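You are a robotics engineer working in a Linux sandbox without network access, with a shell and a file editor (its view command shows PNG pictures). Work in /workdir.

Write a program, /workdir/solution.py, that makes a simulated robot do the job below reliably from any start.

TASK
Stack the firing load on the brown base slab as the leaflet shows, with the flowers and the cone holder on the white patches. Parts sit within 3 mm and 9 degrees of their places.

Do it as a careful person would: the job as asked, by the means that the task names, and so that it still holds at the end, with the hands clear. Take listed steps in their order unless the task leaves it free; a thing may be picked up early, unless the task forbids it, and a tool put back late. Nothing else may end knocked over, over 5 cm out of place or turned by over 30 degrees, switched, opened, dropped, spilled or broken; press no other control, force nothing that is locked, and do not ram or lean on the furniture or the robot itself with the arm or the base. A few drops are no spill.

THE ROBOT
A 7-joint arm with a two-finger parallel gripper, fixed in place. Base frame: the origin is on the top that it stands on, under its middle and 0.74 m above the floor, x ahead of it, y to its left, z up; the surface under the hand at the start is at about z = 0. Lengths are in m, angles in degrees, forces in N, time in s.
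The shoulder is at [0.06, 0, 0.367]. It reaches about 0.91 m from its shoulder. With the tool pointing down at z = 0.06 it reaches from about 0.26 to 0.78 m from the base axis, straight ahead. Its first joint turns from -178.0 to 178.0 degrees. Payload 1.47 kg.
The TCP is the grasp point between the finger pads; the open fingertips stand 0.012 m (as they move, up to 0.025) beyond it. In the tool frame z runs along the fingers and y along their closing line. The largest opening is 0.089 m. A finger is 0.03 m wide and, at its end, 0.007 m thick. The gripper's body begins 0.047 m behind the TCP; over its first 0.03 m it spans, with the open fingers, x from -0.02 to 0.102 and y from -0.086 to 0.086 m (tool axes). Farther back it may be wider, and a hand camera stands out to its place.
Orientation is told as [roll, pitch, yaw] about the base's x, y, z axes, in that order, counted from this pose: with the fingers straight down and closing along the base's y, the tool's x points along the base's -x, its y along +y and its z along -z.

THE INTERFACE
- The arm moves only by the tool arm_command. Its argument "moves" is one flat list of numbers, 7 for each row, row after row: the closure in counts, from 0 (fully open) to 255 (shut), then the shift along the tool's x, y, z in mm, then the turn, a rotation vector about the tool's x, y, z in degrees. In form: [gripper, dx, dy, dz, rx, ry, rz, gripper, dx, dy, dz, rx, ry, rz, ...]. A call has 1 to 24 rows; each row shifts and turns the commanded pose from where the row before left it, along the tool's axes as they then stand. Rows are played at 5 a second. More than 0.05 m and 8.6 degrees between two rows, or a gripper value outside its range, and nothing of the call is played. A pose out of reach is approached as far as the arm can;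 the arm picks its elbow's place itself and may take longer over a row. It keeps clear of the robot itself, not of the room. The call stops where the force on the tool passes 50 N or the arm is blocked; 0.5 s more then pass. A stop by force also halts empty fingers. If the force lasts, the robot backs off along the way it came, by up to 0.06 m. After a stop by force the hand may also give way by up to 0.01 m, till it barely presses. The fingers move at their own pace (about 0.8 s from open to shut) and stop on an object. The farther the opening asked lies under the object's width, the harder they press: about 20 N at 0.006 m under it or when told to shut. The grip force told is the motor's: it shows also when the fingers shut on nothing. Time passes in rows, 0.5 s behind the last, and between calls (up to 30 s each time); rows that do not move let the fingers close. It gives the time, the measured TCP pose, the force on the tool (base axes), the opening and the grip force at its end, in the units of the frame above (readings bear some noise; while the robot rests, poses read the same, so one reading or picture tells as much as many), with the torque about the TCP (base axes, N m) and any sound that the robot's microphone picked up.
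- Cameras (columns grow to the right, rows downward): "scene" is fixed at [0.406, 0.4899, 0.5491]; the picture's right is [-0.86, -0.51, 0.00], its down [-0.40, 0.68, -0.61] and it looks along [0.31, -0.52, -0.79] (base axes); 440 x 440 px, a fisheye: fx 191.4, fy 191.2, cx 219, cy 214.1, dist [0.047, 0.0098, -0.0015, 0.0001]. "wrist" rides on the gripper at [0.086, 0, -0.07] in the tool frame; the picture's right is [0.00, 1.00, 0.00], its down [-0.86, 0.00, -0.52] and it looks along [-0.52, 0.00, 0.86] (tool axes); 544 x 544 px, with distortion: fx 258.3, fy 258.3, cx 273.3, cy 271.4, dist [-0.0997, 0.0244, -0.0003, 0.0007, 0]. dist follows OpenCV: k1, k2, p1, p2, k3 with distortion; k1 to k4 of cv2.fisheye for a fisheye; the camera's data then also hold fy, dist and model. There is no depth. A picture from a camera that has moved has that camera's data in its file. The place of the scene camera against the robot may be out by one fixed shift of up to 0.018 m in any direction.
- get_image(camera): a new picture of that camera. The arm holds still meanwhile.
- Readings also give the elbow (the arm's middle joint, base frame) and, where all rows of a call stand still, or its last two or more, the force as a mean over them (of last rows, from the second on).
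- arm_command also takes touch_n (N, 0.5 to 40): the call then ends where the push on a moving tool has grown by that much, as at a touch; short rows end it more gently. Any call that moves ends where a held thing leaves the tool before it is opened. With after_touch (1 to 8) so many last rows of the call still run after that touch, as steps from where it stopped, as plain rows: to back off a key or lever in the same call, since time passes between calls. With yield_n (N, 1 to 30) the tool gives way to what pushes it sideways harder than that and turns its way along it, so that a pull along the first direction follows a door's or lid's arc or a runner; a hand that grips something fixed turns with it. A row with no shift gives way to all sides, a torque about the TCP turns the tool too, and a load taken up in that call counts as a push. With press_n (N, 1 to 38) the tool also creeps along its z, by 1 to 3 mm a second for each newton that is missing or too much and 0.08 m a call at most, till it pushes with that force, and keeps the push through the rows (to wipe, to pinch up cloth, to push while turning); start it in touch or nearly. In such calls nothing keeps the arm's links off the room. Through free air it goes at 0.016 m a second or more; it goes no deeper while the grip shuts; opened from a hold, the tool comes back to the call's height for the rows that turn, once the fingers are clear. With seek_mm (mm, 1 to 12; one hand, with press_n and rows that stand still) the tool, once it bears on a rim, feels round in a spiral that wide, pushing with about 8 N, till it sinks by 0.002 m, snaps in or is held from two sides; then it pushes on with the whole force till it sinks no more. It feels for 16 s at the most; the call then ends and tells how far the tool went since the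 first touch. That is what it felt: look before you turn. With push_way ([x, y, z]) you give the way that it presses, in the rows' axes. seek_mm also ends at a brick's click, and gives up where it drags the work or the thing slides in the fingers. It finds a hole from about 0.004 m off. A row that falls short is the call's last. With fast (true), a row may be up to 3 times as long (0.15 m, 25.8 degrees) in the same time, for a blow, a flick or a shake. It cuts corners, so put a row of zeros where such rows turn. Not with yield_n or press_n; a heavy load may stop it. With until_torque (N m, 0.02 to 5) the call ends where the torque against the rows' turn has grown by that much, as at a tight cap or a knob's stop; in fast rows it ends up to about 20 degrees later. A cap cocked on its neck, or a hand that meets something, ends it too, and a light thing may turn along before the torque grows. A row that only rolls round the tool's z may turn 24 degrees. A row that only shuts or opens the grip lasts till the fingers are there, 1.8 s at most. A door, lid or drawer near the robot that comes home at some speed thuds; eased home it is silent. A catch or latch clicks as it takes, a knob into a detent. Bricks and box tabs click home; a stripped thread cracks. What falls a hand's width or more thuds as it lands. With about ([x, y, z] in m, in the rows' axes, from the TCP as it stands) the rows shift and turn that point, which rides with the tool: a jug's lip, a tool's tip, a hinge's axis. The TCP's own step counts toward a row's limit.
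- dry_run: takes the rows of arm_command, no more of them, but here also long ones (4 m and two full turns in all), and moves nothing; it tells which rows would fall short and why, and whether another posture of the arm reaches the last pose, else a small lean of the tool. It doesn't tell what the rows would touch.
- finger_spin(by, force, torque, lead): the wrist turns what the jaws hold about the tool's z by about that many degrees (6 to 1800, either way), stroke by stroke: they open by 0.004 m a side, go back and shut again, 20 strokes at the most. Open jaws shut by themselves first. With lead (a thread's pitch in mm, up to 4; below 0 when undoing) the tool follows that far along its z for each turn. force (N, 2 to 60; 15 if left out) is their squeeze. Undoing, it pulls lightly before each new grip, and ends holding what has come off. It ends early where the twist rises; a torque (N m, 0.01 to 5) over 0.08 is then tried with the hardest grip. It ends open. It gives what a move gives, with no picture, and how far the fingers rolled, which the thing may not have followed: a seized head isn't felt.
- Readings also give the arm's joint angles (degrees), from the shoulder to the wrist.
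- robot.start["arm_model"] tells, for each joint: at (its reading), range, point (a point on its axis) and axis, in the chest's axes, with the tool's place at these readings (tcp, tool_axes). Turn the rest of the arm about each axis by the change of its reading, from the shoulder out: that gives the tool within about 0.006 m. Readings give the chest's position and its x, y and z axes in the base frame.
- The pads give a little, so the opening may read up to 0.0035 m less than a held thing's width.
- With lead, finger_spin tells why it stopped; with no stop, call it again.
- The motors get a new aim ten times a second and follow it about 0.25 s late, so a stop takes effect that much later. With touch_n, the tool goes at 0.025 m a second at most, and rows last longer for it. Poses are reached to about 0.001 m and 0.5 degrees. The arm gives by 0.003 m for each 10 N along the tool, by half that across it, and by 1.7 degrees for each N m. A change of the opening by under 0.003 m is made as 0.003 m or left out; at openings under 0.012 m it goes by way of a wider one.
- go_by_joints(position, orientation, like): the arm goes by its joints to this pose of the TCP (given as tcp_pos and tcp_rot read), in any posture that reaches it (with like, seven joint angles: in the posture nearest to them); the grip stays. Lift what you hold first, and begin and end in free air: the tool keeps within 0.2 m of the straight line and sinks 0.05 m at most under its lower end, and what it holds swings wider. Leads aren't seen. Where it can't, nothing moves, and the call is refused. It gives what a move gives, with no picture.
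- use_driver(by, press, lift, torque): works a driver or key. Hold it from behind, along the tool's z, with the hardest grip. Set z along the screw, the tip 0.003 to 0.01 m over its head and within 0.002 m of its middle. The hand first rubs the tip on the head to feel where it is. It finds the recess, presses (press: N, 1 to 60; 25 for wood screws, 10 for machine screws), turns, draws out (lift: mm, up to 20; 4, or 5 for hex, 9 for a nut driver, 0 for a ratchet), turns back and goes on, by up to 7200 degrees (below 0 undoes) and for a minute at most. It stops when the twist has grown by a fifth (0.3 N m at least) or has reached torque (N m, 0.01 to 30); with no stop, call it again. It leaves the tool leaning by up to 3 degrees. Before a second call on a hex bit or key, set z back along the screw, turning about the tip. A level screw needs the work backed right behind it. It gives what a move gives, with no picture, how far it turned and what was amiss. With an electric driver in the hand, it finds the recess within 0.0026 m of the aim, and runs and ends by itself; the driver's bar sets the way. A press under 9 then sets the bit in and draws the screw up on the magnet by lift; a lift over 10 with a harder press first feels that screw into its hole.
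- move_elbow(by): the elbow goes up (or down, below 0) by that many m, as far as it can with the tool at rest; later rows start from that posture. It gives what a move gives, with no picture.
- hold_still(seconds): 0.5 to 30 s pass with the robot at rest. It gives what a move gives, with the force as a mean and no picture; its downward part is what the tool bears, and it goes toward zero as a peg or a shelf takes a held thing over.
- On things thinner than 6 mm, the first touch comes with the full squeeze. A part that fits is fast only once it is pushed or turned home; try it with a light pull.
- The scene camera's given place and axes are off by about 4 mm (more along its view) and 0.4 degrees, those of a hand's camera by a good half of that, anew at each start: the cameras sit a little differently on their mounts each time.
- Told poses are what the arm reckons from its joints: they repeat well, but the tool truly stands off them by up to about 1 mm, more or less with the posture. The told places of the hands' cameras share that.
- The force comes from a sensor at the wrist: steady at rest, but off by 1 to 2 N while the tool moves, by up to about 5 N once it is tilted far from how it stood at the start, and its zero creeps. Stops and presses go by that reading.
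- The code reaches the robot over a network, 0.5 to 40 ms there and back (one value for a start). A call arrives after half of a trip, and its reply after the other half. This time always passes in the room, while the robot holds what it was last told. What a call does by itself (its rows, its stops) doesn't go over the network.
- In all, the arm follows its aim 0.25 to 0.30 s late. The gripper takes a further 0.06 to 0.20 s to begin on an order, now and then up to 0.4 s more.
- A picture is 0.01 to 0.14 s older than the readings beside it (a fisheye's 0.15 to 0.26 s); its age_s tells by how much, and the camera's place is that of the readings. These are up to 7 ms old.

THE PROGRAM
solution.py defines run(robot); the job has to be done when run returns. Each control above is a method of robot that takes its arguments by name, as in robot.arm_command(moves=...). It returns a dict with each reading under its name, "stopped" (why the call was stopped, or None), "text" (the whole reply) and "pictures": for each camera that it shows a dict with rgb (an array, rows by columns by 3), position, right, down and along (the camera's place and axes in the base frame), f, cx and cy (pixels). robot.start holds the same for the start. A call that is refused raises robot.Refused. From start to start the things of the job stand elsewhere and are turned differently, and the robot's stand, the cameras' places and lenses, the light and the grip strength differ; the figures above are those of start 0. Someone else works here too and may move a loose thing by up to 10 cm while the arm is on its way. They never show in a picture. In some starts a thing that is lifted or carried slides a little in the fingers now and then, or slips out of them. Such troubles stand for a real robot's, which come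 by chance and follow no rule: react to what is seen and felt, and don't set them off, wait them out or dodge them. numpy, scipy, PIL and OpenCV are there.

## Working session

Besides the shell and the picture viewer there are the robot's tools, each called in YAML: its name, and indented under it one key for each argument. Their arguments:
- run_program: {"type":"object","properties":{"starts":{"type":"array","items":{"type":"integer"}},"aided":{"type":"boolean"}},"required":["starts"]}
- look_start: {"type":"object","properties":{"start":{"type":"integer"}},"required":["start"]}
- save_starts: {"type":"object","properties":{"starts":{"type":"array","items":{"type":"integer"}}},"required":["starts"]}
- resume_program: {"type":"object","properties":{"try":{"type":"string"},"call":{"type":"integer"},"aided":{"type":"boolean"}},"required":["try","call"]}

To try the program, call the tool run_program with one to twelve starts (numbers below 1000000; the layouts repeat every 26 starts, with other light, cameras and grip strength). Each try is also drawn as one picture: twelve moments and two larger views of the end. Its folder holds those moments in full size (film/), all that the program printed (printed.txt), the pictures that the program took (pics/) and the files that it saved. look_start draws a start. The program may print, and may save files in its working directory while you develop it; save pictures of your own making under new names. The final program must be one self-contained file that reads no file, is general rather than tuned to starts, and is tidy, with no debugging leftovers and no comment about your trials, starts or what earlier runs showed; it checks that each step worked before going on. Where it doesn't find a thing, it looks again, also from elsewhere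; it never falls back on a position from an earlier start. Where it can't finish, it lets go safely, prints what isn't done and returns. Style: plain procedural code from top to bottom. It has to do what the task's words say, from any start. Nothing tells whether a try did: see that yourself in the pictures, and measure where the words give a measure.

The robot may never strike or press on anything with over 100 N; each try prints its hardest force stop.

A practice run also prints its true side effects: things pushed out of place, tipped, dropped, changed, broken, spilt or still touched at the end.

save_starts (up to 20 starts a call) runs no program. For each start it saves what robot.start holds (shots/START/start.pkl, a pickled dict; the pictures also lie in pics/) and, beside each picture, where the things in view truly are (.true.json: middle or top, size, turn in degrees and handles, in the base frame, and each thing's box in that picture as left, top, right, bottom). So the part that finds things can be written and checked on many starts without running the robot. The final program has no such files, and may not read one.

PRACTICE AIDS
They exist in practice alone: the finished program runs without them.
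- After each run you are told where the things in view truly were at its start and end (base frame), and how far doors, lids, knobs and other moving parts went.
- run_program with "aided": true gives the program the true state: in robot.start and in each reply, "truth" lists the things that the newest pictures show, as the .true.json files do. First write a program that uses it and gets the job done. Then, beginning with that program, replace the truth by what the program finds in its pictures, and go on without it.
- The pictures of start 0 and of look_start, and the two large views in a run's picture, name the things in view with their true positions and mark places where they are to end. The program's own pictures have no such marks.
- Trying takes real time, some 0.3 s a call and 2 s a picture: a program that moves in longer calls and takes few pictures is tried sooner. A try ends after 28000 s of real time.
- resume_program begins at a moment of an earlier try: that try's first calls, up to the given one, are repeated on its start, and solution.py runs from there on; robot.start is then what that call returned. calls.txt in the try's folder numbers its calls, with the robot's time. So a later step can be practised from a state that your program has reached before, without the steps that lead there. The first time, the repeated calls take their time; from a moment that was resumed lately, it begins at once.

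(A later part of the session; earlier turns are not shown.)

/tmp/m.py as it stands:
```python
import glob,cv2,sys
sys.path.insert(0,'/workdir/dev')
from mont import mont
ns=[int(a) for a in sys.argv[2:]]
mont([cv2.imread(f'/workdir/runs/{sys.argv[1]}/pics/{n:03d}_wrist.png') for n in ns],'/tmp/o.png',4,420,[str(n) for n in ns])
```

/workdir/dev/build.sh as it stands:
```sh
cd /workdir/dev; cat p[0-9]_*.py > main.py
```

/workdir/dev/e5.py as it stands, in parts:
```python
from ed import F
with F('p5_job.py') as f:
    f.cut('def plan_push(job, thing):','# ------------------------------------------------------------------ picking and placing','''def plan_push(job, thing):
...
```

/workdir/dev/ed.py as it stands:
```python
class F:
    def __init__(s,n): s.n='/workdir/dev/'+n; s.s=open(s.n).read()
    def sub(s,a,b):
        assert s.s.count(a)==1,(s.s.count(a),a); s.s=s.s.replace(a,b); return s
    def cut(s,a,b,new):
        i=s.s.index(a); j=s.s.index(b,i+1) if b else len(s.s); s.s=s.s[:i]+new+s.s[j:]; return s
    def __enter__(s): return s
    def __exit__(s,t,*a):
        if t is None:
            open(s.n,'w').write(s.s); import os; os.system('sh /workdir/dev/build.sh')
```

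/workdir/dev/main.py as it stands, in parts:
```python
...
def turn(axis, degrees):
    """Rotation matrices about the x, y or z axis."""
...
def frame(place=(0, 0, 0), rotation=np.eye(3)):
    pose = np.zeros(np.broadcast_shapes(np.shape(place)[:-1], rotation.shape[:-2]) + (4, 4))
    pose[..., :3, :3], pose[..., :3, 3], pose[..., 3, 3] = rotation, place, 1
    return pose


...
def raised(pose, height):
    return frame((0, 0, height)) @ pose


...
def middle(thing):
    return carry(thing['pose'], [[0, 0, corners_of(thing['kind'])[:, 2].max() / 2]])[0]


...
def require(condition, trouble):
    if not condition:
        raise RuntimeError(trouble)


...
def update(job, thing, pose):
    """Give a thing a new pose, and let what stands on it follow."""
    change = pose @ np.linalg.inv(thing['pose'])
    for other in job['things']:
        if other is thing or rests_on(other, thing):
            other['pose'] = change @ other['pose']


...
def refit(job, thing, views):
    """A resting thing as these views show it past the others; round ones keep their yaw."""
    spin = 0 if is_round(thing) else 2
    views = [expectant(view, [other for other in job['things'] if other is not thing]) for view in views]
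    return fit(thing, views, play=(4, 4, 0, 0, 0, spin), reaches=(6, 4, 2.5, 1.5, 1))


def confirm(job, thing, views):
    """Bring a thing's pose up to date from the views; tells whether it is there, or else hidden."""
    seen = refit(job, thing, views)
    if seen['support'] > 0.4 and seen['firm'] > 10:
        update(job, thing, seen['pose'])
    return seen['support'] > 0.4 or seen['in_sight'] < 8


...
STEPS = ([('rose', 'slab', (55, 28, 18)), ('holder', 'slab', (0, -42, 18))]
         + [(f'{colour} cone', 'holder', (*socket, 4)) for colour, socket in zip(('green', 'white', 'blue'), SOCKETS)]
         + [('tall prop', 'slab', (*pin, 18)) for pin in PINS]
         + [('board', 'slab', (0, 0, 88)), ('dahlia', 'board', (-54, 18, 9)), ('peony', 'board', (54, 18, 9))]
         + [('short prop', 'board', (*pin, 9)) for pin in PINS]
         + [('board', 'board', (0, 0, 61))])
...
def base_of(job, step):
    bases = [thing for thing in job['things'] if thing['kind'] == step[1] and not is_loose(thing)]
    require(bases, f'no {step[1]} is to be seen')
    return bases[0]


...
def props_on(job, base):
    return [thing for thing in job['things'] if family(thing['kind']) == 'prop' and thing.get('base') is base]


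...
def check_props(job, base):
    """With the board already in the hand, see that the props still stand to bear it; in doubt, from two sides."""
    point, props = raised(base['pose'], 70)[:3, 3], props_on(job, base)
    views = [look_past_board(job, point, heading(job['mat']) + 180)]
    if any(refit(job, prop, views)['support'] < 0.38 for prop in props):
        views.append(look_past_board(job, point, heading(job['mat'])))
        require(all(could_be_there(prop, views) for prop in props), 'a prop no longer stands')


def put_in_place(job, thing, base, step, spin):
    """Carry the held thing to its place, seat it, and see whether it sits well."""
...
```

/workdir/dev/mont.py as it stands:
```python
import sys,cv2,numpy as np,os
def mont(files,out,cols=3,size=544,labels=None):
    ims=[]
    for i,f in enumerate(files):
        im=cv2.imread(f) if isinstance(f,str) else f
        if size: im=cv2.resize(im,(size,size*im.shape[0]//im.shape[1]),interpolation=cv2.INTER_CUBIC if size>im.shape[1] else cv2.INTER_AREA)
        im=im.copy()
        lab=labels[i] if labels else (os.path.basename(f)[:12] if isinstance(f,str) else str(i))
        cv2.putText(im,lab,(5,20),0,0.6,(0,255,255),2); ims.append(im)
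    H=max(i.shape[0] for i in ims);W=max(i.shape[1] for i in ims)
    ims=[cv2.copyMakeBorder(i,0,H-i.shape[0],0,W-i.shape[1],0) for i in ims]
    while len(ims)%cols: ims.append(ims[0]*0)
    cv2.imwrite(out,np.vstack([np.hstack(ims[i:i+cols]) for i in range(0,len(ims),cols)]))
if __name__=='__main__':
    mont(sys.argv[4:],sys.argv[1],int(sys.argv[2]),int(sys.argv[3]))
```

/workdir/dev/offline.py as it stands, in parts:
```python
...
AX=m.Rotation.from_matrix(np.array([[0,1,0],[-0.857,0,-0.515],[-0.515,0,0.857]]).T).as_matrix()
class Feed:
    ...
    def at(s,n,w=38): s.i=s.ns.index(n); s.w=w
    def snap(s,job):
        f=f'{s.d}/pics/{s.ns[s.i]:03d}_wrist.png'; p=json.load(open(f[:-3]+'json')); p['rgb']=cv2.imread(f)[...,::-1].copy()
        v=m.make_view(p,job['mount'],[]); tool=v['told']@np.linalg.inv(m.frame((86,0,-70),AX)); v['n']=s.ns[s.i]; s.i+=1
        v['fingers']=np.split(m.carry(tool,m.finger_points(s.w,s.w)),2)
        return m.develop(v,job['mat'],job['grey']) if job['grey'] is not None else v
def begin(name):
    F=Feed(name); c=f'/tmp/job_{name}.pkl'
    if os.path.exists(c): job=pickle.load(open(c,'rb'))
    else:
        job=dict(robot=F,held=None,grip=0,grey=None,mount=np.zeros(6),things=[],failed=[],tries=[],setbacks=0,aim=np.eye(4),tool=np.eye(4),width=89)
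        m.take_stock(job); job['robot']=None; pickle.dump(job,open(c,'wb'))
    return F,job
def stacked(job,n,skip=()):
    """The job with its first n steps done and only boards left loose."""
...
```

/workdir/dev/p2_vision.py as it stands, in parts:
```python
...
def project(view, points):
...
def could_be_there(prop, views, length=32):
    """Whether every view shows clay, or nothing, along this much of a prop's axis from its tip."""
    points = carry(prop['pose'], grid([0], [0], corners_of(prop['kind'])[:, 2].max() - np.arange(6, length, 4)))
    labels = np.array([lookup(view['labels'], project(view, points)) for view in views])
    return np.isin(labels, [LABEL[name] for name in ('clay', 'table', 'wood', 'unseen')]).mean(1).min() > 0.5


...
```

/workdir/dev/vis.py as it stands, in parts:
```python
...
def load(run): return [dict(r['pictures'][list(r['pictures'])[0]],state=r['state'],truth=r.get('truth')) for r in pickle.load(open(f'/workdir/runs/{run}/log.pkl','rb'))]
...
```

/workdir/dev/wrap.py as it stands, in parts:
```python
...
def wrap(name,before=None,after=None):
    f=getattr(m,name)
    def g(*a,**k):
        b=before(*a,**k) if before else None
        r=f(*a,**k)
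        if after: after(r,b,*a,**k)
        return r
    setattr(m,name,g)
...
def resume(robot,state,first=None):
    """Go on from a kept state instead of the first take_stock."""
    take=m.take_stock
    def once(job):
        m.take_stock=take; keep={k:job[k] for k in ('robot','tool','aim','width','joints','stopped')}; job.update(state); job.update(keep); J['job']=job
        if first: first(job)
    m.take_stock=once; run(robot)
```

View /workdir/runs/058_start7032/film.png

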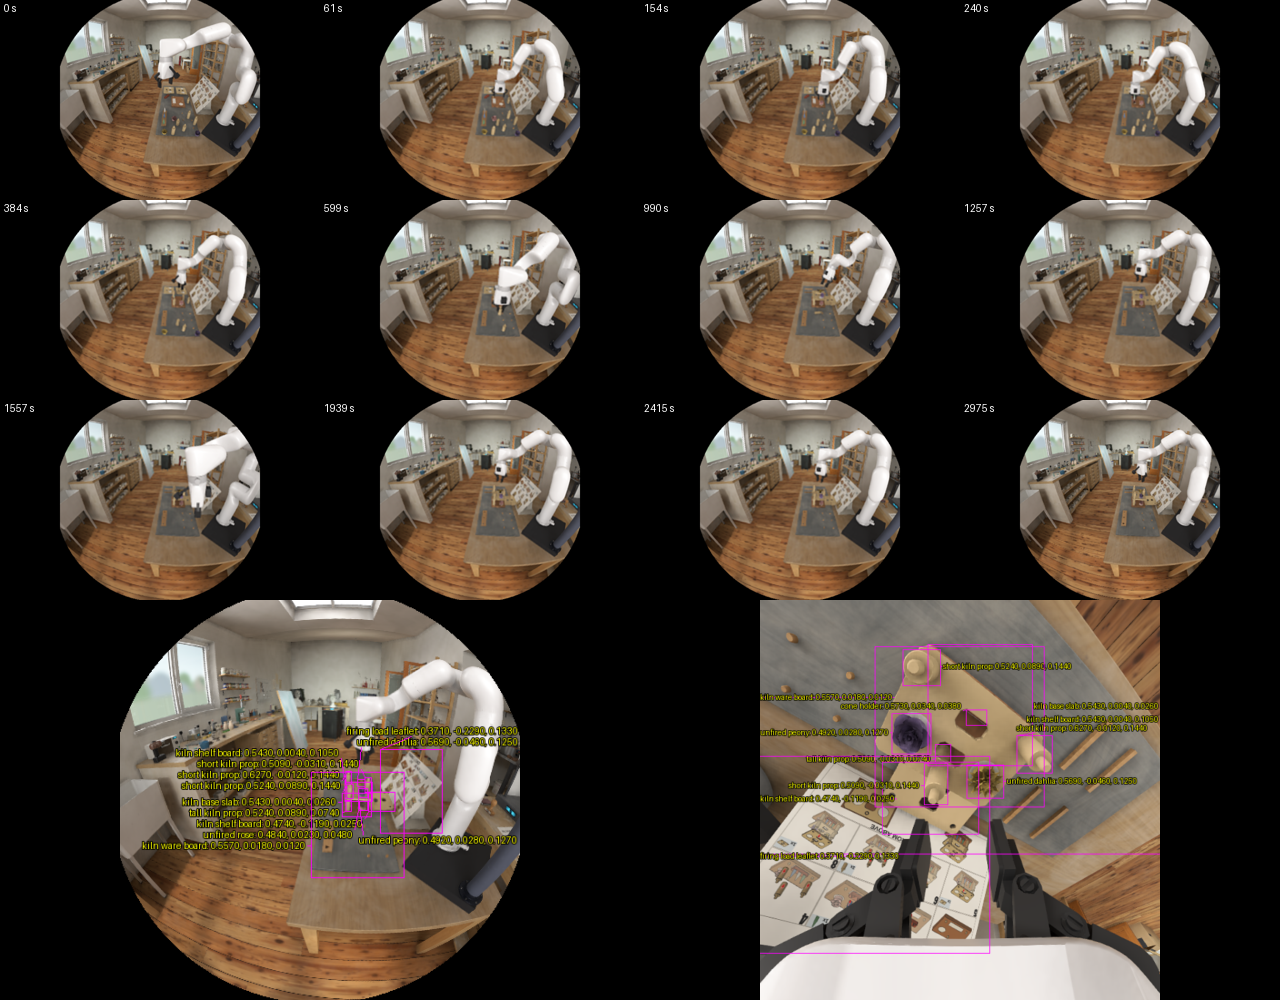

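```bash
cd /workdir/runs/058_start7032; python - <<'EOF'
import json,glob,numpy as np
fs=sorted(glob.glob('pics/*_wrist.json'),key=lambda f:int(f.split('/')[-1].split('_')[0]))
for f in fs:
    n=int(f.split('/')[-1].split('_')[0])
    if 230<n<620:
        j=json.load(open(f)); print(n,np.round(1000*np.array(j['position'])).astype(int),end=' | ')
EOF
```

```text
235 [420 103 199] | 244 [554  57 191] | 251 [554  58 201] | 257 [337 182 178] | 267 [465 183 170] | 273 [465 183 181] | 277 [556 -70 263] | 281 [555  80 263] | 287 [ 743 -270  180] | 296 [ 764 -209  336] | 299 [606 -53 239] | 305 [604 -53 241] | 310 [400 278 181] | 314 [406 461 181] | 317 [232 404 182] | 323 [342 457 174] | 332 [641  -1 236] | 338 [642  -2 256] | 344 [296 197 165] | 349 [212 301 184] | 354 [ 78 307 165] | 361 [256 216 175] | 370 [581   7 237] | 376 [583   7 257] | 380 [556 -71 342] | 383 [554  81 342] | 388 [ 411 -129  207] | 398 [563 -85 278] | 404 [562 -85 288] | 410 [394 186 197] | 419 [712 -10 268] | 425 [712  -9 278] | 431 [344 265 197] | 439 [597 132 268] | 446 [596 133 279] | 450 [556 -71 342] | 453 [555  81 342] | 458 [ 843 -137  199] | 466 [ 763 -174  451] | 470 [489 284 451] | 473 [591 -37 319] | 479 [590 -38 322] | 482 [556 -71 403] | 485 [555  80 403] | 488 [555 -71 342] | 491 [554  81 342] | 495 [516 -72 412] | 498 [622   6 413] | 501 [514  79 412] | 505 [ 735 -155  381] | 508 [640  35 382] | 511 [442  16 382] | 514 [459 236 382] | 517 [292 387 377] | 521 [298 332 311] | 524 [ 71 285 376] | 527 [414 -51 311] | 530 [306 454 381] | 534 [529 210 381] | 537 [ 543 -135  382] | 540 [ 829 -196  377] | 543 [555 -71 342] | 547 [554  81 343] | 550 [ 734 -154  382] | 553 [639  34 382] | 556 [441  17 382] | 559 [459 236 381] | 562 [292 386 377] | 565 [298 331 312] | 569 [ 71 285 377] | 572 [413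 -50 312] | 575 [306 454 382] | 578 [530 210 382] | 581 [ 543 -137  382] | 584 [ 830 -197  377] | 588 [ 487 -165  278] | 591 [650 -82 278] | 594 [516  43 278] | 598 [505  14 271] | 607 [525  28 235] | 613 [524  28 255] | 617 [457 -97 281] | 
```

```bash
cd /workdir/dev; cat > /tmp/m2.py <<'EOF'
# the two checking views before each board goes on: pairs of pictures from about 250 mm over the slab, at the two check heights
import glob,cv2,sys,json,numpy as np
sys.path.insert(0,'/workdir/dev')
from mont import mont
S={7034:(436,-438),7035:(430,435),7036:(429,432),7037:(612,-67),7038:(612,-67),7039:(625,-80),7040:(612,-67),7041:(605,-61),7042:(541,4),7043:(703,-69),7044:(612,-67)}
fs=[];ls=[]
for s,(x,y) in S.items():
    p=sorted(glob.glob(f'/workdir/runs/058_start{s}/pics/*_wrist.json'),key=lambda f:int(f.split('/')[-1].split('_')[0]))
    P=np.array([json.load(open(f))['position'] for f in p])*1000
    for z in (21,104.5):
        i=np.flatnonzero(abs(np.linalg.norm(P-(x,y,z),axis=1)-250)<2.5)
        i=[k for k in i if k-1 in i][-1]
        fs.append(cv2.imread(p[i][:-4]+'png')[70:330,143:403]); ls.append(f"{s} {p[i].split('/')[-1][:3]}")
mont(fs,'/tmp/o.png',6,300,ls)
EOF
python /tmp/m2.py
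```

```text
Traceback (most recent call last):
  File "/tmp/m2.py", line 12, in <module>
    i=[k for k in i if k-1 in i][-1]
      ~~~~~~~~~~~~~~~~~~~~~~~~~~^^^^
IndexError: list index out of range
```

```bash
cd /workdir/dev; python /tmp/m.py 058_start7032 458 466 470 473 479 482 485 488 495 498 508 527
```

```text
(no output)
```

View /tmp/o.png

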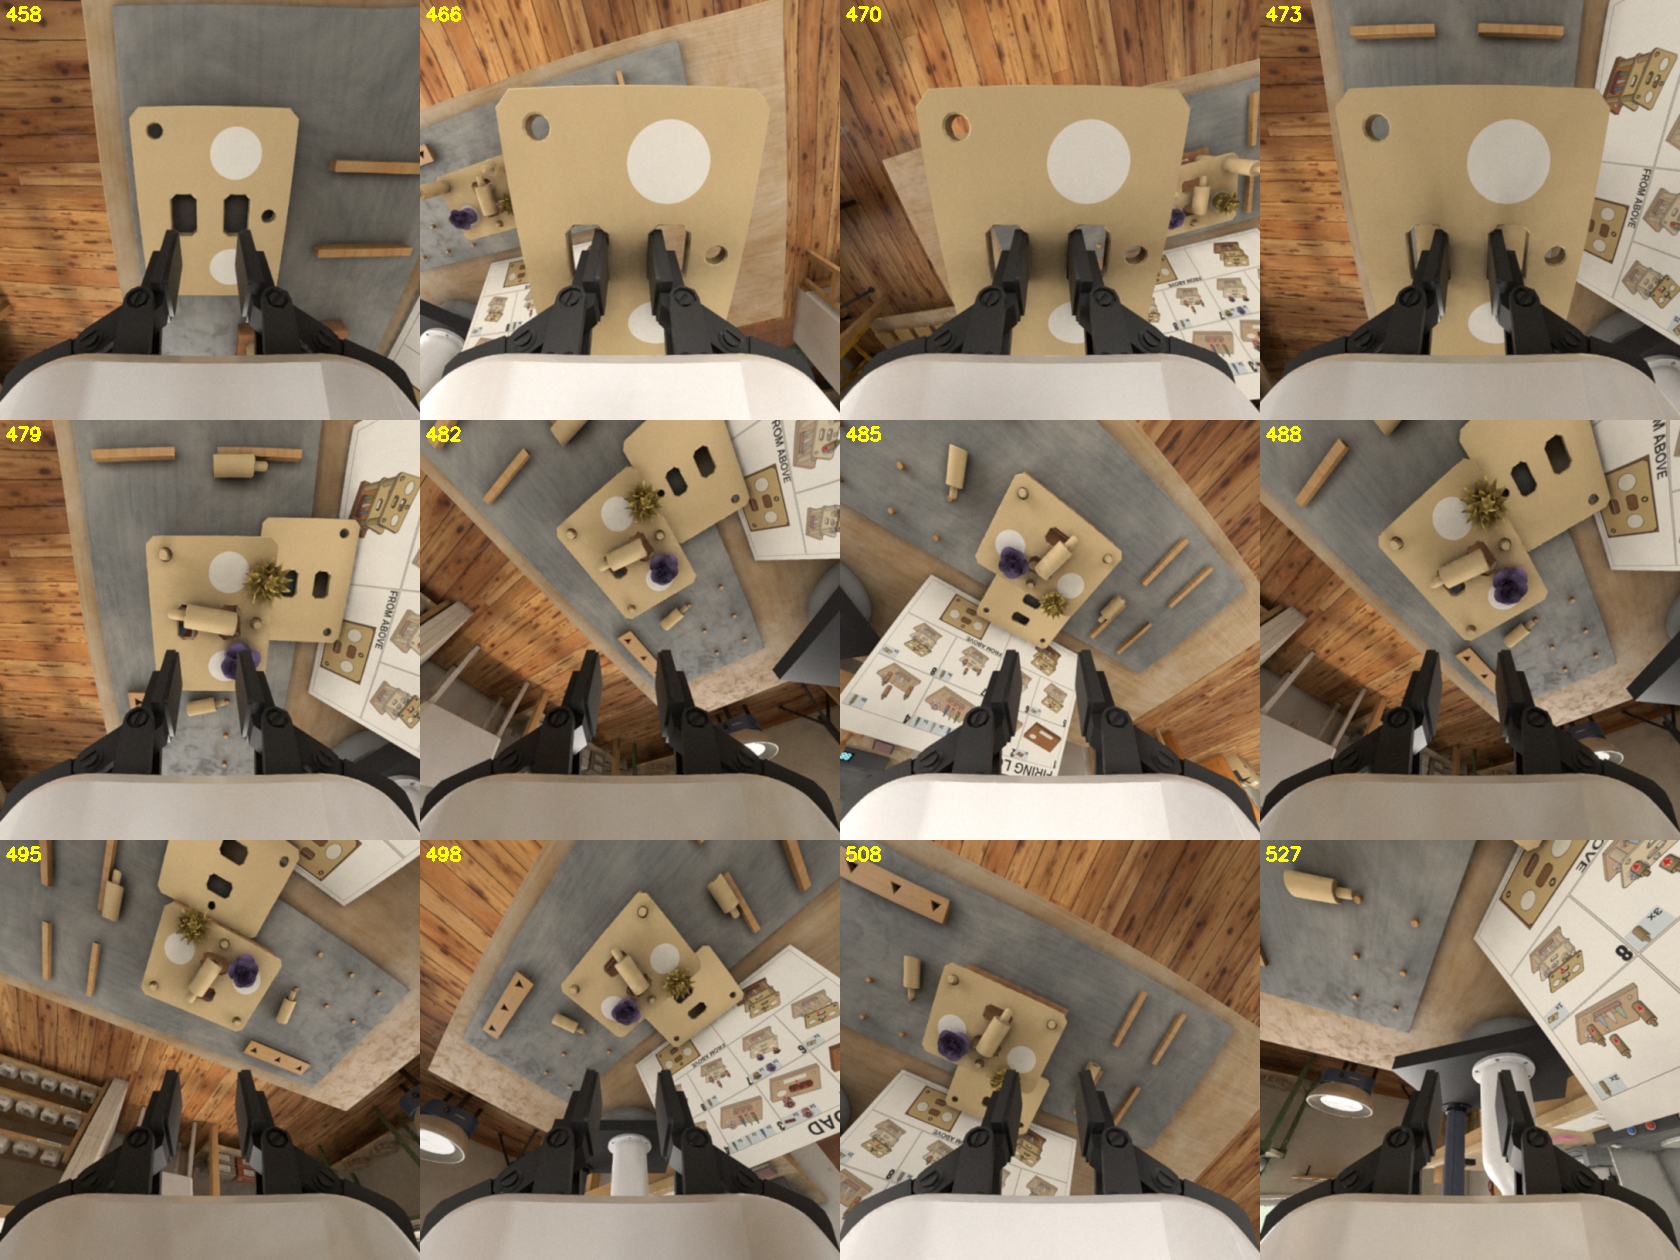

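```bash
cd /workdir/dev; cat > t_7032.py <<'EOF'
from offline import *
np.set_printoptions(precision=1,suppress=True,linewidth=200)
F,job0=begin('058_start7032'); job=stacked(job0,14)
base=[t for t in job['things'] if t['kind']=='board' and 'base' in t][0]; held=[t for t in job['things'] if t['kind']=='board' and 'base' not in t][0]
V=[]
for n in (450,453): F.at(n,38); V.append(F.snap(job))
m.confirm(job,base,V)
for p in m.props_on(job,base): print('before',m.refit(job,p,V)['support'],m.confirm(job,p,V))
job['things'].remove(held) if 0 else None
F.at(458,35); v=F.snap(job); held['pose']=m.frame((794,-96,24),m.turn('z',136)); m.confirm(job,held,[v])
tool=lambda v:v['told']@np.linalg.inv(m.frame((86,0,-70),AX))
g=np.linalg.inv(held['pose'])@m.raised(tool(v),-65); V=[]
for n in (466,470):
    F.at(n,25); v=F.snap(job); held['pose']=tool(v)@np.linalg.inv(g); V.append(v)
    for p in m.props_on(job,base):
        r=m.refit(job,p,[v]); print(n,p['step'][2],f"s{r['support']:.2f} in {r['in_sight']:.0f}",m.could_be_there(p,[v]),m.project(v,m.middle(p)))
for p in m.props_on(job,base):
    r=m.refit(job,p,V); print('both',p['step'][2],f"s{r['support']:.2f} in {r['in_sight']:.0f}")
from mont import mont
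mont([cv2.imread(f'{F.d}/pics/{n}_wrist.png')[a:a+260,b:b+260] for n,a,b in ((450,70,143),(453,70,143),(466,120,0),(470,120,284))],'/tmp/o.png',4,450,['450','453','466','470'])
EOF
python t_7032.py; cd ../runs; grep -h -A7 ' peek' 0[45]*/trace.txt | grep -E 'peek|(short|tall) s' | awk '/peek/{printf "\n"; next}{printf "%s ",$5}' | awk 'NF' | sort | head -60 | tr '\n' '|'
```

```text
before 0.7487437185929648 True
before 0.6683168316831684 True
before 0.7044334975369458 True
466 (0, 50, 9) s0.29 in 109 True [ 87.5 298.2]
466 (-72, -47, 9) s0.52 in 82 True [100.6 214.6]
466 (72, -47, 9) s0.87 in 46 True [ 10.1 246.3]
470 (0, 50, 9) s0.14 in 111 True [472.6 297.2]
470 (-72, -47, 9) s0.71 in 51 True [526.  216.3]
470 (72, -47, 9) s0.00 in 0 True [418.8 244. ]
both (0, 50, 9) s0.10 in 220
both (-72, -47, 9) s0.47 in 158
both (72, -47, 9) s0.87 in 46
s0.61 s0.63 s0.78 |s0.62 s0.66/35 s0.80 |s0.64 s0.79 s0.90 |s0.64 s0.89 s0.92 |s0.65 s0.65 s0.81 |s0.67 s0.58 s0.80 |s0.67 s0.79 s0.81 |s0.68 s0.60 s0.80 |s0.68 s0.78 s0.79 |s0.69 s0.85 s0.74 |s0.69 s1.00/23 s0.73 |s0.70 s0.79 s0.81 |s0.70 s0.84 s0.78 |s0.71 s0.84 s0.74 |s0.72 s0.64 s0.75 |s0.72 s0.82 s0.75 |s0.73 s0.77 s0.81 |s0.74 s0.87 s0.80 |s0.75 s0.59 s0.00/0 |s0.75 s0.77 s0.90 |s0.75 s0.79 s0.51 |s0.75 s0.80 s0.84 |s0.76 s0.69 s0.69 |s0.76 s0.82 s0.84/32 |s0.77 s0.79 s0.90/21 |s0.79 s0.74 s0.88/26 |s0.79 s0.82 s0.86 |s0.79 s0.86 s0.74 |s0.80 s0.82 s0.92/26 |s0.80 s0.89/18 s0.85 |s0.81 s0.58 s0.67 |s0.81 s0.85 s0.93/27 |s0.81/37 s0.77 s0.84 |s0.82 s0.71 s0.74 |s0.83 s0.80 s0.85/20 |s0.83 s0.83/36 s0.80 |s0.83 s0.88/25 s0.81 |s0.83 s0.93/15 s0.80 |s0.83/24 s0.77 s0.78 |s0.84 s0.75/24 s0.83 |s0.84 s0.83 s0.43 |s0.84 s0.89 s0.86/28 |s0.84 s1.00/25 s0.86 |s0.86 s0.82 s0.90/20 |s0.89/28 s0.89 s0.71 |s0.89/36 s0.84 s0.83 |s0.94/17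 s0.82 s0.75 |s0.95/22 s0.82 s0.87 |
```

```bash
cd /workdir/dev; cat > /tmp/m3.py <<'EOF'
import glob,json,numpy as np
S={7020:(562,-16),7021:(512,-170),7023:(612,-67),7024:(448,-341),7025:(540,8),7026:(593,-42),7027:(610,-65),7028:(480,385),7029:(430,-421),7030:(612,-67),7031:(458,450),7032:(543,4),7034:(436,-438),7035:(430,435),7036:(429,432),7037:(612,-67),7038:(612,-67),7039:(625,-80),7040:(612,-67),7041:(605,-61),7042:(541,4),7043:(703,-69),7044:(612,-67)}
for s,(x,y) in S.items():
    p=sorted(glob.glob(f'/workdir/runs/05[58]_start{s}/pics/*_wrist.json'),key=lambda f:int(f.split('/')[-1].split('_')[0]))
    P=np.array([json.load(open(f))['position'] for f in p])*1000
    print(s,*[[p[i].split('/')[-1][:3] for i in np.flatnonzero(abs(np.linalg.norm(P-(x,y,z),axis=1)-400.4)<2.5) if i>20] for z in (82,170)],end='; ')
EOF
python /tmp/m3.py; echo; cd ../runs; grep -H -A8 ' peek' 0*/trace.txt | grep -E '(short|tall) s0\.[0-3]' | grep -v 's0.00/0' | cut -c1-90 | head -30
```

```text
7020 ['211', '323', '413'] ['492']; 7021 ['440'] ['635']; 7023 ['331'] ['534']; 7024 ['418'] ['313', '662']; 7025 ['294'] ['536']; 7026 ['102', '353'] ['547']; 7027 ['318'] ['584']; 7028 ['375'] ['311', '546']; 7029 ['339'] ['509']; 7030 ['368'] ['612']; 7031 ['099', '353'] ['372', '523']; 7032 ['296'] ['466', '470', '144', '153']; 7034 ['297', '322'] ['477']; 7035 ['337'] ['531']; 7036 ['393'] ['365', '533', '603']; 7037 ['297', '318'] ['560']; 7038 ['331'] ['504']; 7039 ['299'] ['468']; 7040 ['321'] ['351', '490']; 7041 ['346'] ['186', '566']; 7042 ['321'] ['561']; 7043 ['336'] ['529']; 7044 ['316'] ['518']; 
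032_start30/trace.txt-[500 p91 682s]   short s0.15 [-1.4  0.6]
```

View /tmp/o.png

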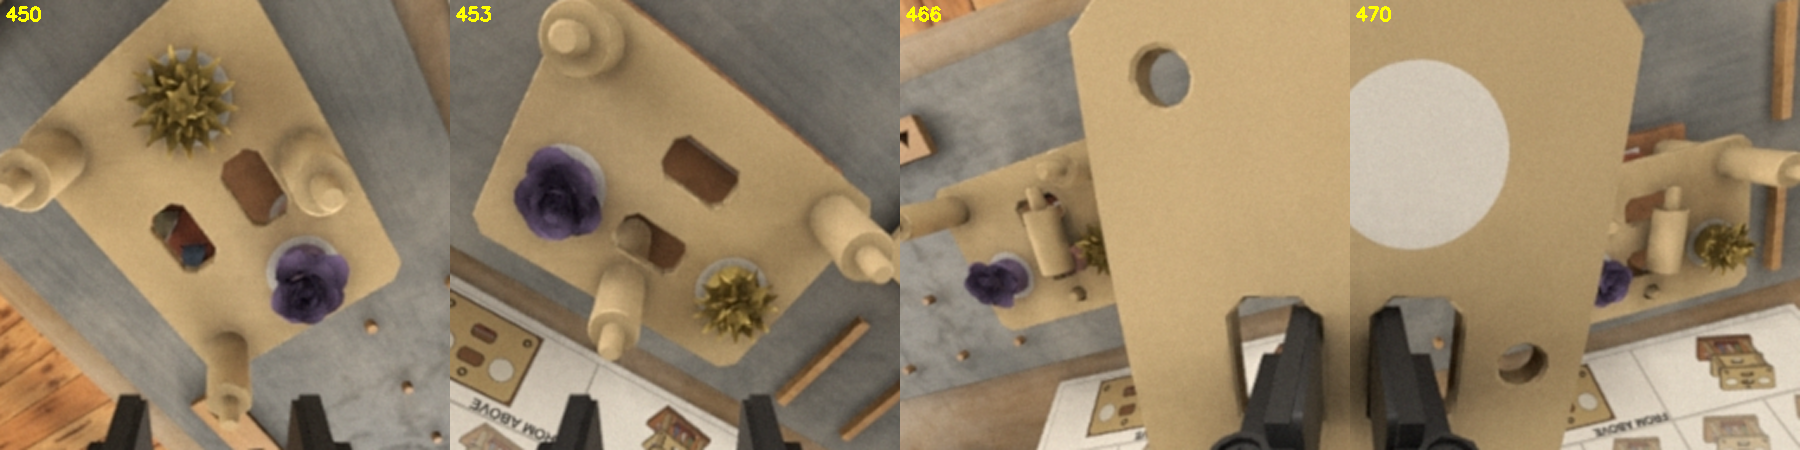

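```bash
cd /workdir/dev; cat > /tmp/e.py <<'EOF'
from ed import F
with F('p5_job.py') as f:
    f.sub("""        require(all(could_be_there(prop, views) for prop in props), 'a prop no longer stands')
""","""        for prop in props:
            seen = refit(job, prop, views)
            require(could_be_there(prop, views) and (seen['support'] > 0.25 or seen['in_sight'] < 40),
                    'a prop no longer stands')
""")
EOF
PYTHONPATH=. python /tmp/e.py; diff main_v058.py main.py
cat >> t_7032.py <<'EOF'
held.update(grasp=g,width=25,sunk=0); job['held']=held; job['robot']=None; pickle.dump(job,open('/workdir/dev/s7032.pkl','wb'))
calls=[l.split() for l in open(F.d+'/calls.txt')]; I=[int(c[0]) for c in calls if c[-1]=='get_image']; k=I[F.ns.index(458)]
print(len(I),len(F.ns)); print([' '.join(c) for c in calls[k-2:k+9]]); print(g[:3,3],held['pose'][:3,3])
EOF
python t_7032.py | tail -3
cat > /workdir/solution.py <<'EOF'
import sys,pickle; sys.path.insert(0,'/workdir/dev'); import wrap
def run(robot):
    m=wrap.m; state=pickle.load(open('/workdir/dev/s7032.pkl','rb')); wrap.LIMIT[0]=260
    def first(job):
        job.update(grip=255); step=m.STEPS[-1]
        m.put_in_place(job,job['held'],m.base_of(job,step),step,m.np.eye(4))
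    wrap.resume(robot,state,first)
EOF
```

```text
1439c1439,1442
<         require(all(could_be_there(prop, views) for prop in props), 'a prop no longer stands')
---
>         for prop in props:
>             seen = refit(job, prop, views)
>             require(could_be_there(prop, views) and (seen['support'] > 0.25 or seen['in_sight'] < 40),
>                     'a prop no longer stands')
391 391
['416 654.8 s hold_still', '417 654.8 s get_image', '418 655.8 s arm_command', '419 658.8 s arm_command', '420 660.0 s arm_command', '421 661.9 s arm_command', '422 663.0 s arm_command', '423 666.4 s go_by_joints', '424 667.5 s hold_still', '425 667.5 s get_image', '426 670.6 s go_by_joints']
[ 5.4 -3.6 24.3] [434.9 247.7 341. ]
```

resume_program:
  try: "058_start7032"
  call: 421
  aided: false

```text
start 7032: the program ran to its end; ended at 1275 s after 260 calls; force stops 0; side effects: none; picture: runs/059_start7032/film.png
truly, at the start (base frame, m): kiln base slab middle [0.543, 0.004, 0.026], turned 136.0 degrees; tall kiln prop middle [0.322, 0.112, 0.056], turned 5.0 degrees; tall kiln prop middle [0.239, 0.13, 0.056], turned -57.0 degrees; tall kiln prop middle [0.292, 0.329, 0.056], turned -118.0 degrees; kiln shelf board middle [0.794, -0.096, 0.029], turned 136.0 degrees; short kiln prop middle [0.466, -0.076, 0.047], turned -9.0 degrees; short kiln prop middle [0.331, 0.241, 0.047], turned -165.0 degrees; short kiln prop middle [0.261, 0.246, 0.047], turned 103.0 degrees; kiln shelf board middle [0.68, -0.214, 0.029], turned 136.0 degrees; unfired rose middle [0.387, 0.225, 0.03], turned 136.0 degrees; unfired dahlia middle [0.338, 0.372, 0.028], turned 149.0 degrees; unfired peony middle [0.163, 0.2, 0.03], turned -128.0 degrees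; cone holder middle [0.699, 0.025, 0.02], turned 105.0 degrees; green firing cone middle [0.405, 0.322, 0.041], turned 136.0 degrees; white firing cone middle [0.505, 0.224, 0.041], turned 136.0 degrees; blue firing cone middle [0.455, 0.273, 0.041], turned 136.0 degrees
truly, at the end (base frame, m): kiln base slab middle [0.543, 0.004, 0.026], turned 136.0 degrees; tall kiln prop middle [0.628, -0.012, 0.074], turned 147.0 degrees; tall kiln prop middle [0.524, 0.089, 0.074], turned 41.0 degrees; tall kiln prop middle [0.509, -0.031, 0.074], turned -126.0 degrees; kiln shelf board middle [0.474, -0.119, 0.017], turned 136.0 degrees; short kiln prop middle [0.553, 0.012, 0.121], turned 123.0 degrees; short kiln prop middle [0.603, -0.147, 0.025], turned 28.0 degrees; short kiln prop middle [0.428, 0.12, 0.025], turned 144.0 degrees; kiln shelf board middle [0.543, 0.004, 0.105], turned 136.0 degrees; unfired rose middle [0.485, 0.022, 0.048], turned 123.0 degrees; unfired dahlia middle [0.569, -0.046, 0.125], turned 39.0 degrees; unfired peony middle [0.492, 0.008, 0.127], turned -128.0 degrees; cone holder middle [0.573, 0.034, 0.038], turned 136.0 degrees; kiln ware board middle [0.557, 0.018, 0.012], turned 136.0 degrees; firing load leaflet middle [0.363, -0.239, 0.133], turned 136.0 degrees
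Setback: the board is not where it was seen
Setback: the fingers did not get round the peony
Setback: the fingers did not get round the peony
calls 261 pics 78 2055s {'arm_command': 106, 'go_by_joints': 316, 'hold_still': 66, 'get_image': 60}
```

```bash
cd /workdir; cp dev/main.py solution.py; cp dev/main.py dev/main_v060.py; cut -c1-160 runs/059_start7032/trace.txt | head -90
```

```text
[0 p0 0s]  peek
[4 p1 667s]   short s0.40 [4.4 2.2]
[4 p1 667s]   short s0.57 [ 1.4 -0.4]
[4 p1 667s]   short s0.85 [-0.1 -0.1]
[7 p2 671s]  hand s0.98 [ 1.8 -1.1  0. ] ry-0.6
[9 p2 677s]  gap -0.6 [ 0.5 -0.4] 
[11 p2 680s] SOUND heard: thud, thud
[13 p3 680s]   board s0.12 [-0.1  0.5]
[13 p3 680s] CHECK
[19 p5 688s]   board s0.13 [-0.1  0.4]
[19 p5 688s]   board s0.13 [-0.1  0.4]
[19 p5 688s]  AGAIN
[19 p5 688s] CHECK
[25 p7 698s]   board s0.00/0 [0. 0.]
[25 p7 698s]   dahlia s0.00/0 [0. 0.]
[25 p7 698s]   peony s0.00/0 [0. 0.]
[25 p7 698s]   short s0.52 [ 1.4 -1.5]
[25 p7 698s]  THERE? False [[1, 1, 1, 1, 1, 1, 3], [1, 1, 1, 1, 1, 1, 1]]
[25 p7 698s]   short s0.36 [2.  0.4]
[34 p10 712s]   REQ ('hold_still', '', [0.5456, -0.0047, 0.3488], [0.2, -0.5, -0.2], 0.0344)
[34 p10 712s] ## Setback: the board is not where it was seen
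[71 p22 789s] survey short prop L 0.90, short prop L 0.86 18
[71 p22 789s] CHECK
[77 p24 828s]   board s0.84 [1.  0.6]
[77 p24 828s]   dahlia s0.11/36 [-1.7  0.1]
[77 p24 828s]   peony s0.24 [ 2.8 -1.1]
[77 p24 828s]   short s0.29 [0.6 0.6]
[113 p36 899s] survey short prop L 0.88, short prop L 0.84, dahlia 0.56 17
[122 p39 940s] study dahlia s0.66 tilt 0
[122 p39 940s] PICK dahlia [544 -49 124] y-208 p-0 
[126 p40 958s]   dahlia s0.84/23 [ 0.1 -0.1]
[130 p40 965s]  w48.4
[135 p41 969s]  hand s0.90 [-0.3 -0.   0. ] 
[135 p41 969s]   board s0.94 [0.3 0. ]
[137 p41 973s]  gap 0.2 [ 0.9 -0.3] 
[141 p42 976s]   board s0.86 [-0.1 -0.2]
[141 p42 976s]   dahlia s0.86/25 [0.4 0.1]
[141 p42 976s]  off [-0.4 -0.3]
[150 p45 989s] study peony s0.78 tilt 0
[150 p45 989s] PICK peony [491   9 127] y-76 p-0 
[154 p46 1005s]   peony s1.00/26 [ 0.2 -0.4]
[158 p46 1011s]   REQ ('hold_still', '', [0.4909, 0.0086, 0.1548], [0.2, -0.1, -0.2], 0.0616)
[158 p46 1011s] ## Setback: the fingers did not get round the peony
[195 p58 1085s] survey short prop L 0.90, short prop L 0.82 17
[195 p58 1085s] CHECK
[201 p60 1125s]   board s0.95 [-0.2  0.3]
[201 p60 1125s]   dahlia s0.71/36 [-0.1 -0.8]
[210 p63 1138s] study peony s0.85 tilt 0
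[210 p63 1138s] PICK peony [491   9 127] y-253 p-0 
[214 p64 1155s]   peony s0.71/24 [0.4 0.6]
[217 p64 1159s]   REQ ('arm_command', '', [0.4914, 0.0097, 0.1535], [0.6, -0.7, -0.5], 0.0616)
[217 p64 1159s] ## Setback: the fingers did not get round the peony
[254 p76 1236s] survey short prop L 0.90, short prop L 0.88, short prop L 0.63 18
[254 p76 1236s] CHECK
[260 p78 1275s]   board s0.94 [-0.3 -0.1]
[260 p78 1275s]   dahlia s0.68/36 [0.1 0.1]
```

```bash
cd /workdir && cp dev/main_v058.py solution.py && cmp solution.py runs/058_start7044/solution.py && echo same && wc -l solution.py && python3 -m py_compile solution.py && echo compiled
```

```text
same
1561 solution.py
compiled
```

```bash
cd /workdir && grep -n -i -E "open\(|pickle|truth|imwrite|\.save\(|np\.load|start ?[0-9]{1,4}\b|trial|debug|TODO" solution.py | head -20; ls runs | grep '^058' ; ls runs/058_start7044
```

```text
058_start7032
058_start7034
058_start7035
058_start7036
058_start7037
058_start7038
058_start7039
058_start7040
058_start7041
058_start7042
058_start7043
058_start7044
calls.txt
film
film.png
pics
printed.txt
solution.py
```

```bash
cd /workdir && ls runs/058_start7044/film | head -30; ls runs/058_start7044/pics | wc -l; cat runs/058_start7044/printed.txt | head -70; cat /tmp/m2.py
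```

```text
00_0s.png
01_27s.png
02_56s.png
03_127s.png
04_162s.png
05_203s.png
06_252s.png
07_312s.png
08_389s.png
09_507s.png
10_626s.png
11_738s.png
182
# the two checking views before each board goes on: pairs of pictures from about 250 mm over the slab, at the two check heights
import glob,cv2,sys,json,numpy as np
sys.path.insert(0,'/workdir/dev')
from mont import mont
S={7034:(436,-438),7035:(430,435),7036:(429,432),7037:(612,-67),7038:(612,-67),7039:(625,-80),7040:(612,-67),7041:(605,-61),7042:(541,4),7043:(703,-69),7044:(612,-67)}
fs=[];ls=[]
for s,(x,y) in S.items():
    p=sorted(glob.glob(f'/workdir/runs/058_start{s}/pics/*_wrist.json'),key=lambda f:int(f.split('/')[-1].split('_')[0]))
    P=np.array([json.load(open(f))['position'] for f in p])*1000
    for z in (21,104.5):
        i=np.flatnonzero(abs(np.linalg.norm(P-(x,y,z),axis=1)-250)<2.5)
        i=[k for k in i if k-1 in i][-1]
        fs.append(cv2.imread(p[i][:-4]+'png')[70:330,143:403]); ls.append(f"{s} {p[i].split('/')[-1][:3]}")
mont(fs,'/tmp/o.png',6,300,ls)
```

```bash
cd /workdir && for s in 7034 7035 7036 7037 7038 7039 7040 7041 7042 7043 7044; do echo "== $s"; tail -n 3 runs/058_start$s/printed.txt; done
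```

```text
== 7034
== 7035
Setback: the fingers missed the holder
== 7036
Setback: the board slipped out of the fingers
Setback: the short prop slipped out of the fingers
== 7037
Setback: the peony slipped out of the fingers
== 7038
== 7039
== 7040
== 7041
== 7042
== 7043
Setback: the tall prop slipped out of the fingers
== 7044
```

```bash
cd /workdir && cat > /tmp/m3.py <<'E'
import glob,cv2,sys,json,numpy as np
sys.path.insert(0,'/workdir/dev')
from mont import mont
S={7034:(436,-438),7035:(430,435),7036:(429,432),7037:(612,-67),7038:(612,-67),7039:(625,-80),7040:(612,-67),7041:(605,-61),7042:(541,4),7043:(703,-69),7044:(612,-67)}
for s,(x,y) in S.items():
    p=sorted(glob.glob(f'/workdir/runs/058_start{s}/pics/*_wrist.json'),key=lambda f:int(f.split('/')[-1].split('_')[0]))
    P=np.array([json.load(open(f))['position'] for f in p])*1000
    print(s,len(p))
    for z in (21,104.5):
        d=np.linalg.norm(P-(x,y,z),axis=1)
        i=np.flatnonzero(abs(d-250)<8)
        print('  ',z,[(p[k].split('/')[-1][:3],round(float(d[k]))) for k in i])
E
python3 /tmp/m3.py; grep -n "def check_" -A14 solution.py | head -120
```

```text
7034 83
   21 [('103', 255), ('106', 253), ('205', 254), ('208', 253), ('269', 242), ('275', 250), ('280', 254), ('283', 253), ('345', 255), ('376', 248)]
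   104.5 [('237', 256), ('385', 250), ('389', 249), ('434', 244), ('459', 250), ('462', 250)]
7035 99
   21 [('102', 254), ('106', 254), ('142', 254), ('145', 254), ('148', 254), ('152', 253), ('245', 254), ('249', 254), ('286', 248), ('292', 257), ('319', 254), ('322', 253), ('415', 257), ('440', 255)]
   104.5 [('254', 252), ('419', 250), ('422', 250), ('444', 250), ('447', 250), ('490', 244), ('515', 249), ('518', 250)]
7036 113
   21 [('102', 253), ('105', 253), ('130', 253), ('134', 254), ('158', 253), ('162', 254), ('255', 254), ('259', 254), ('297', 248), ('303', 255), ('311', 257), ('331', 254), ('334', 254), ('369', 254), ('372', 253), ('375', 253), ('378', 253), ('433', 251), ('468', 250), ('508', 246)]
   104.5 [('458', 258), ('478', 249), ('481', 250), ('537', 250), ('540', 250), ('585', 250), ('588', 250)]
7037 100
   21 [('067', 244), ('102', 253), ('106', 253), ('203', 254), ('206', 254), ('273', 248), ('278', 253), ('281', 254), ('337', 256), ('447', 252)]
   104.5 [('356', 251), ('361', 255), ('392', 250), ('395', 250), ('429', 250), ('433', 250), ('481', 256), ('543', 250), ('546', 250)]
7038 88
   21 [('067', 258), ('102', 254), ('106', 254), ('208', 254), ('211', 254), ('235', 254), ('239', 254), ('245', 257), ('278', 248), ('286', 257), ('302', 246), ('308', 255), ('312', 254), ('316', 253), ('372', 251), ('413', 255)]
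   104.5 [('417', 250), ('421', 250), ('487', 250), ('491', 250)]
7039 83
   21 [('102', 254), ('106', 254), ('205', 254), ('208', 254), ('237', 247), ('246', 248), ('254', 256), ('281', 253), ('284', 254), ('337', 257), ('352', 248), ('376', 256), ('389', 244), ('441', 256)]
   104.5 [('328', 255), ('381', 250), ('384', 250), ('426', 244), ('451', 250), ('454', 250)]
7040 85
   21 [('067', 248), ('080', 250), ('104', 254), ('108', 254), ('228', 253), ('231', 254), ('269', 248), ('276', 256), ('292', 248), ('298', 255), ('302', 253), ('306', 254), ('360', 257)]
   104.5 [('174', 247), ('402', 250), ('405', 250), ('473', 249), ('476', 249)]
7041 100
   21 [('067', 247), ('102', 254), ('106', 254), ('227', 253), ('230', 254), ('254', 254), ('257', 254), ('317', 247), ('323', 254), ('328', 254), ('331', 254), ('386', 250), ('401', 257), ('427', 255), ('446', 251), ('470', 251)]
   104.5 [('111', 250), ('285', 254), ('411', 251), ('431', 250), ('434', 250), ('455', 250), ('458', 251), ('479', 249), ('482', 250), ('524', 245), ('550', 250), ('553', 251)]
7042 98
   21 [('102', 254), ('106', 253), ('131', 254), ('134', 254), ('230', 254), ('233', 254), ('284', 255), ('300', 247), ('304', 254), ('307', 253), ('358', 251), ('415', 258), ('445', 253), ('491', 254)]
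   104.5 [('387', 244), ('407', 249), ('410', 250), ('457', 252), ('544', 250), ('547', 249)]
7043 97
   21 [('106', 253), ('110', 254), ('163', 243), ('206', 253), ('210', 254), ('269', 254), ('272', 254), ('287', 249), ('293', 257), ('319', 254), ('323', 254), ('371', 254), ('423', 251), ('436', 251), ('480', 246), ('486', 258)]
   104.5 [('084', 257), ('186', 256), ('415', 250), ('418', 250), ('440', 250), ('443', 250), ('511', 249), ('514', 251)]
7044 90
   21 [('103', 254), ('107', 254), ('223', 254), ('227', 254), ('265', 248), ('271', 256), ('287', 247), ('294', 255), ('298', 254), ('301', 253), ('362', 255), ('393', 253), ('412', 251), ('469', 248)]
   104.5 [('405', 250), ('408', 249), ('430', 250), ('433', 249), ('502', 250), ('505', 249)]
1421:def check_level(job, newest=None):
1422-    """Look over the top level of the stack from two sides; what doesn't sit well counts as loose again."""
1423-    boards = [thing for thing in job['things'] if thing['kind'] == 'board' and not is_loose(thing)]
1424-    base = max(boards or [base_of(job, STEPS[0])], key=lambda thing: thing['pose'][2, 3])
1425-    views = [look_at(job, middle(base), 250, facing(base) + turned, 5) for turned in (-80, 80)]
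1426-    confirm(job, base, views)
1427-    level = [thing for thing in job['things'] if rests_on(thing, base) or thing is newest]
1428-    for thing in sorted(level, key=lambda thing: thing['pose'][2, 3]):
1429-        if not sits_well(job, thing, views):
1430-            del thing['base']
1431-
1432-
1433:def check_props(job, base):
1434-    """With the board already in the hand, see that the props still stand to bear it; in doubt, from two sides."""
1435-    point, props = raised(base['pose'], 70)[:3, 3], props_on(job, base)
1436-    views = [look_past_board(job, point, heading(job['mat']) + 180)]
1437-    if any(refit(job, prop, views)['support'] < 0.38 for prop in props):
1438-        views.append(look_past_board(job, point, heading(job['mat'])))
1439-        require(all(could_be_there(prop, views) for prop in props), 'a prop no longer stands')
1440-
1441-
1442-def put_in_place(job, thing, base, step, spin):
1443-    """Carry the held thing to its place, seat it, and see whether it sits well."""
1444-    depth = grip_of(thing)['seat']
1445-    if thing['kind'] == 'board':
1446-        check_props(job, base)
1447-    travel(job, raised(place_on(base, step) @ spin @ thing['grasp'], depth + 30))
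```

```bash
cd /workdir && cat > /tmp/m4.py <<'E'
import glob,cv2,sys,json,numpy as np
sys.path.insert(0,'/workdir/dev')
from mont import mont
L={7034:('280','283'),7035:('319','322'),7036:('375','378'),7037:('278','281'),7038:('312','316'),7039:('281','284'),7040:('302','306'),7041:('328','331'),7042:('304','307'),7043:('319','323'),7044:('298','301')}
fs=[];ls=[]
for s,pr in L.items():
    for k in pr:
        im=cv2.imread(f'/workdir/runs/058_start{s}/pics/{k}_wrist.png')
        fs.append(im[110:370,143:403]); ls.append(f"{s} {k}")
mont(fs,'/tmp/o.png',6,300,ls)
fs=[];ls=[]
for s in L:
    f=sorted(glob.glob(f'/workdir/runs/058_start{s}/pics/*_wrist.png'),key=lambda f:int(f.split('/')[-1].split('_')[0]))[-1]
    fs.append(cv2.imread(f)); ls.append(f"{s} {f.split('/')[-1][:3]}")
mont(fs,'/tmp/o2.png',4,420,ls)
E
python3 /tmp/m4.py && echo ok
```

```text
ok
```

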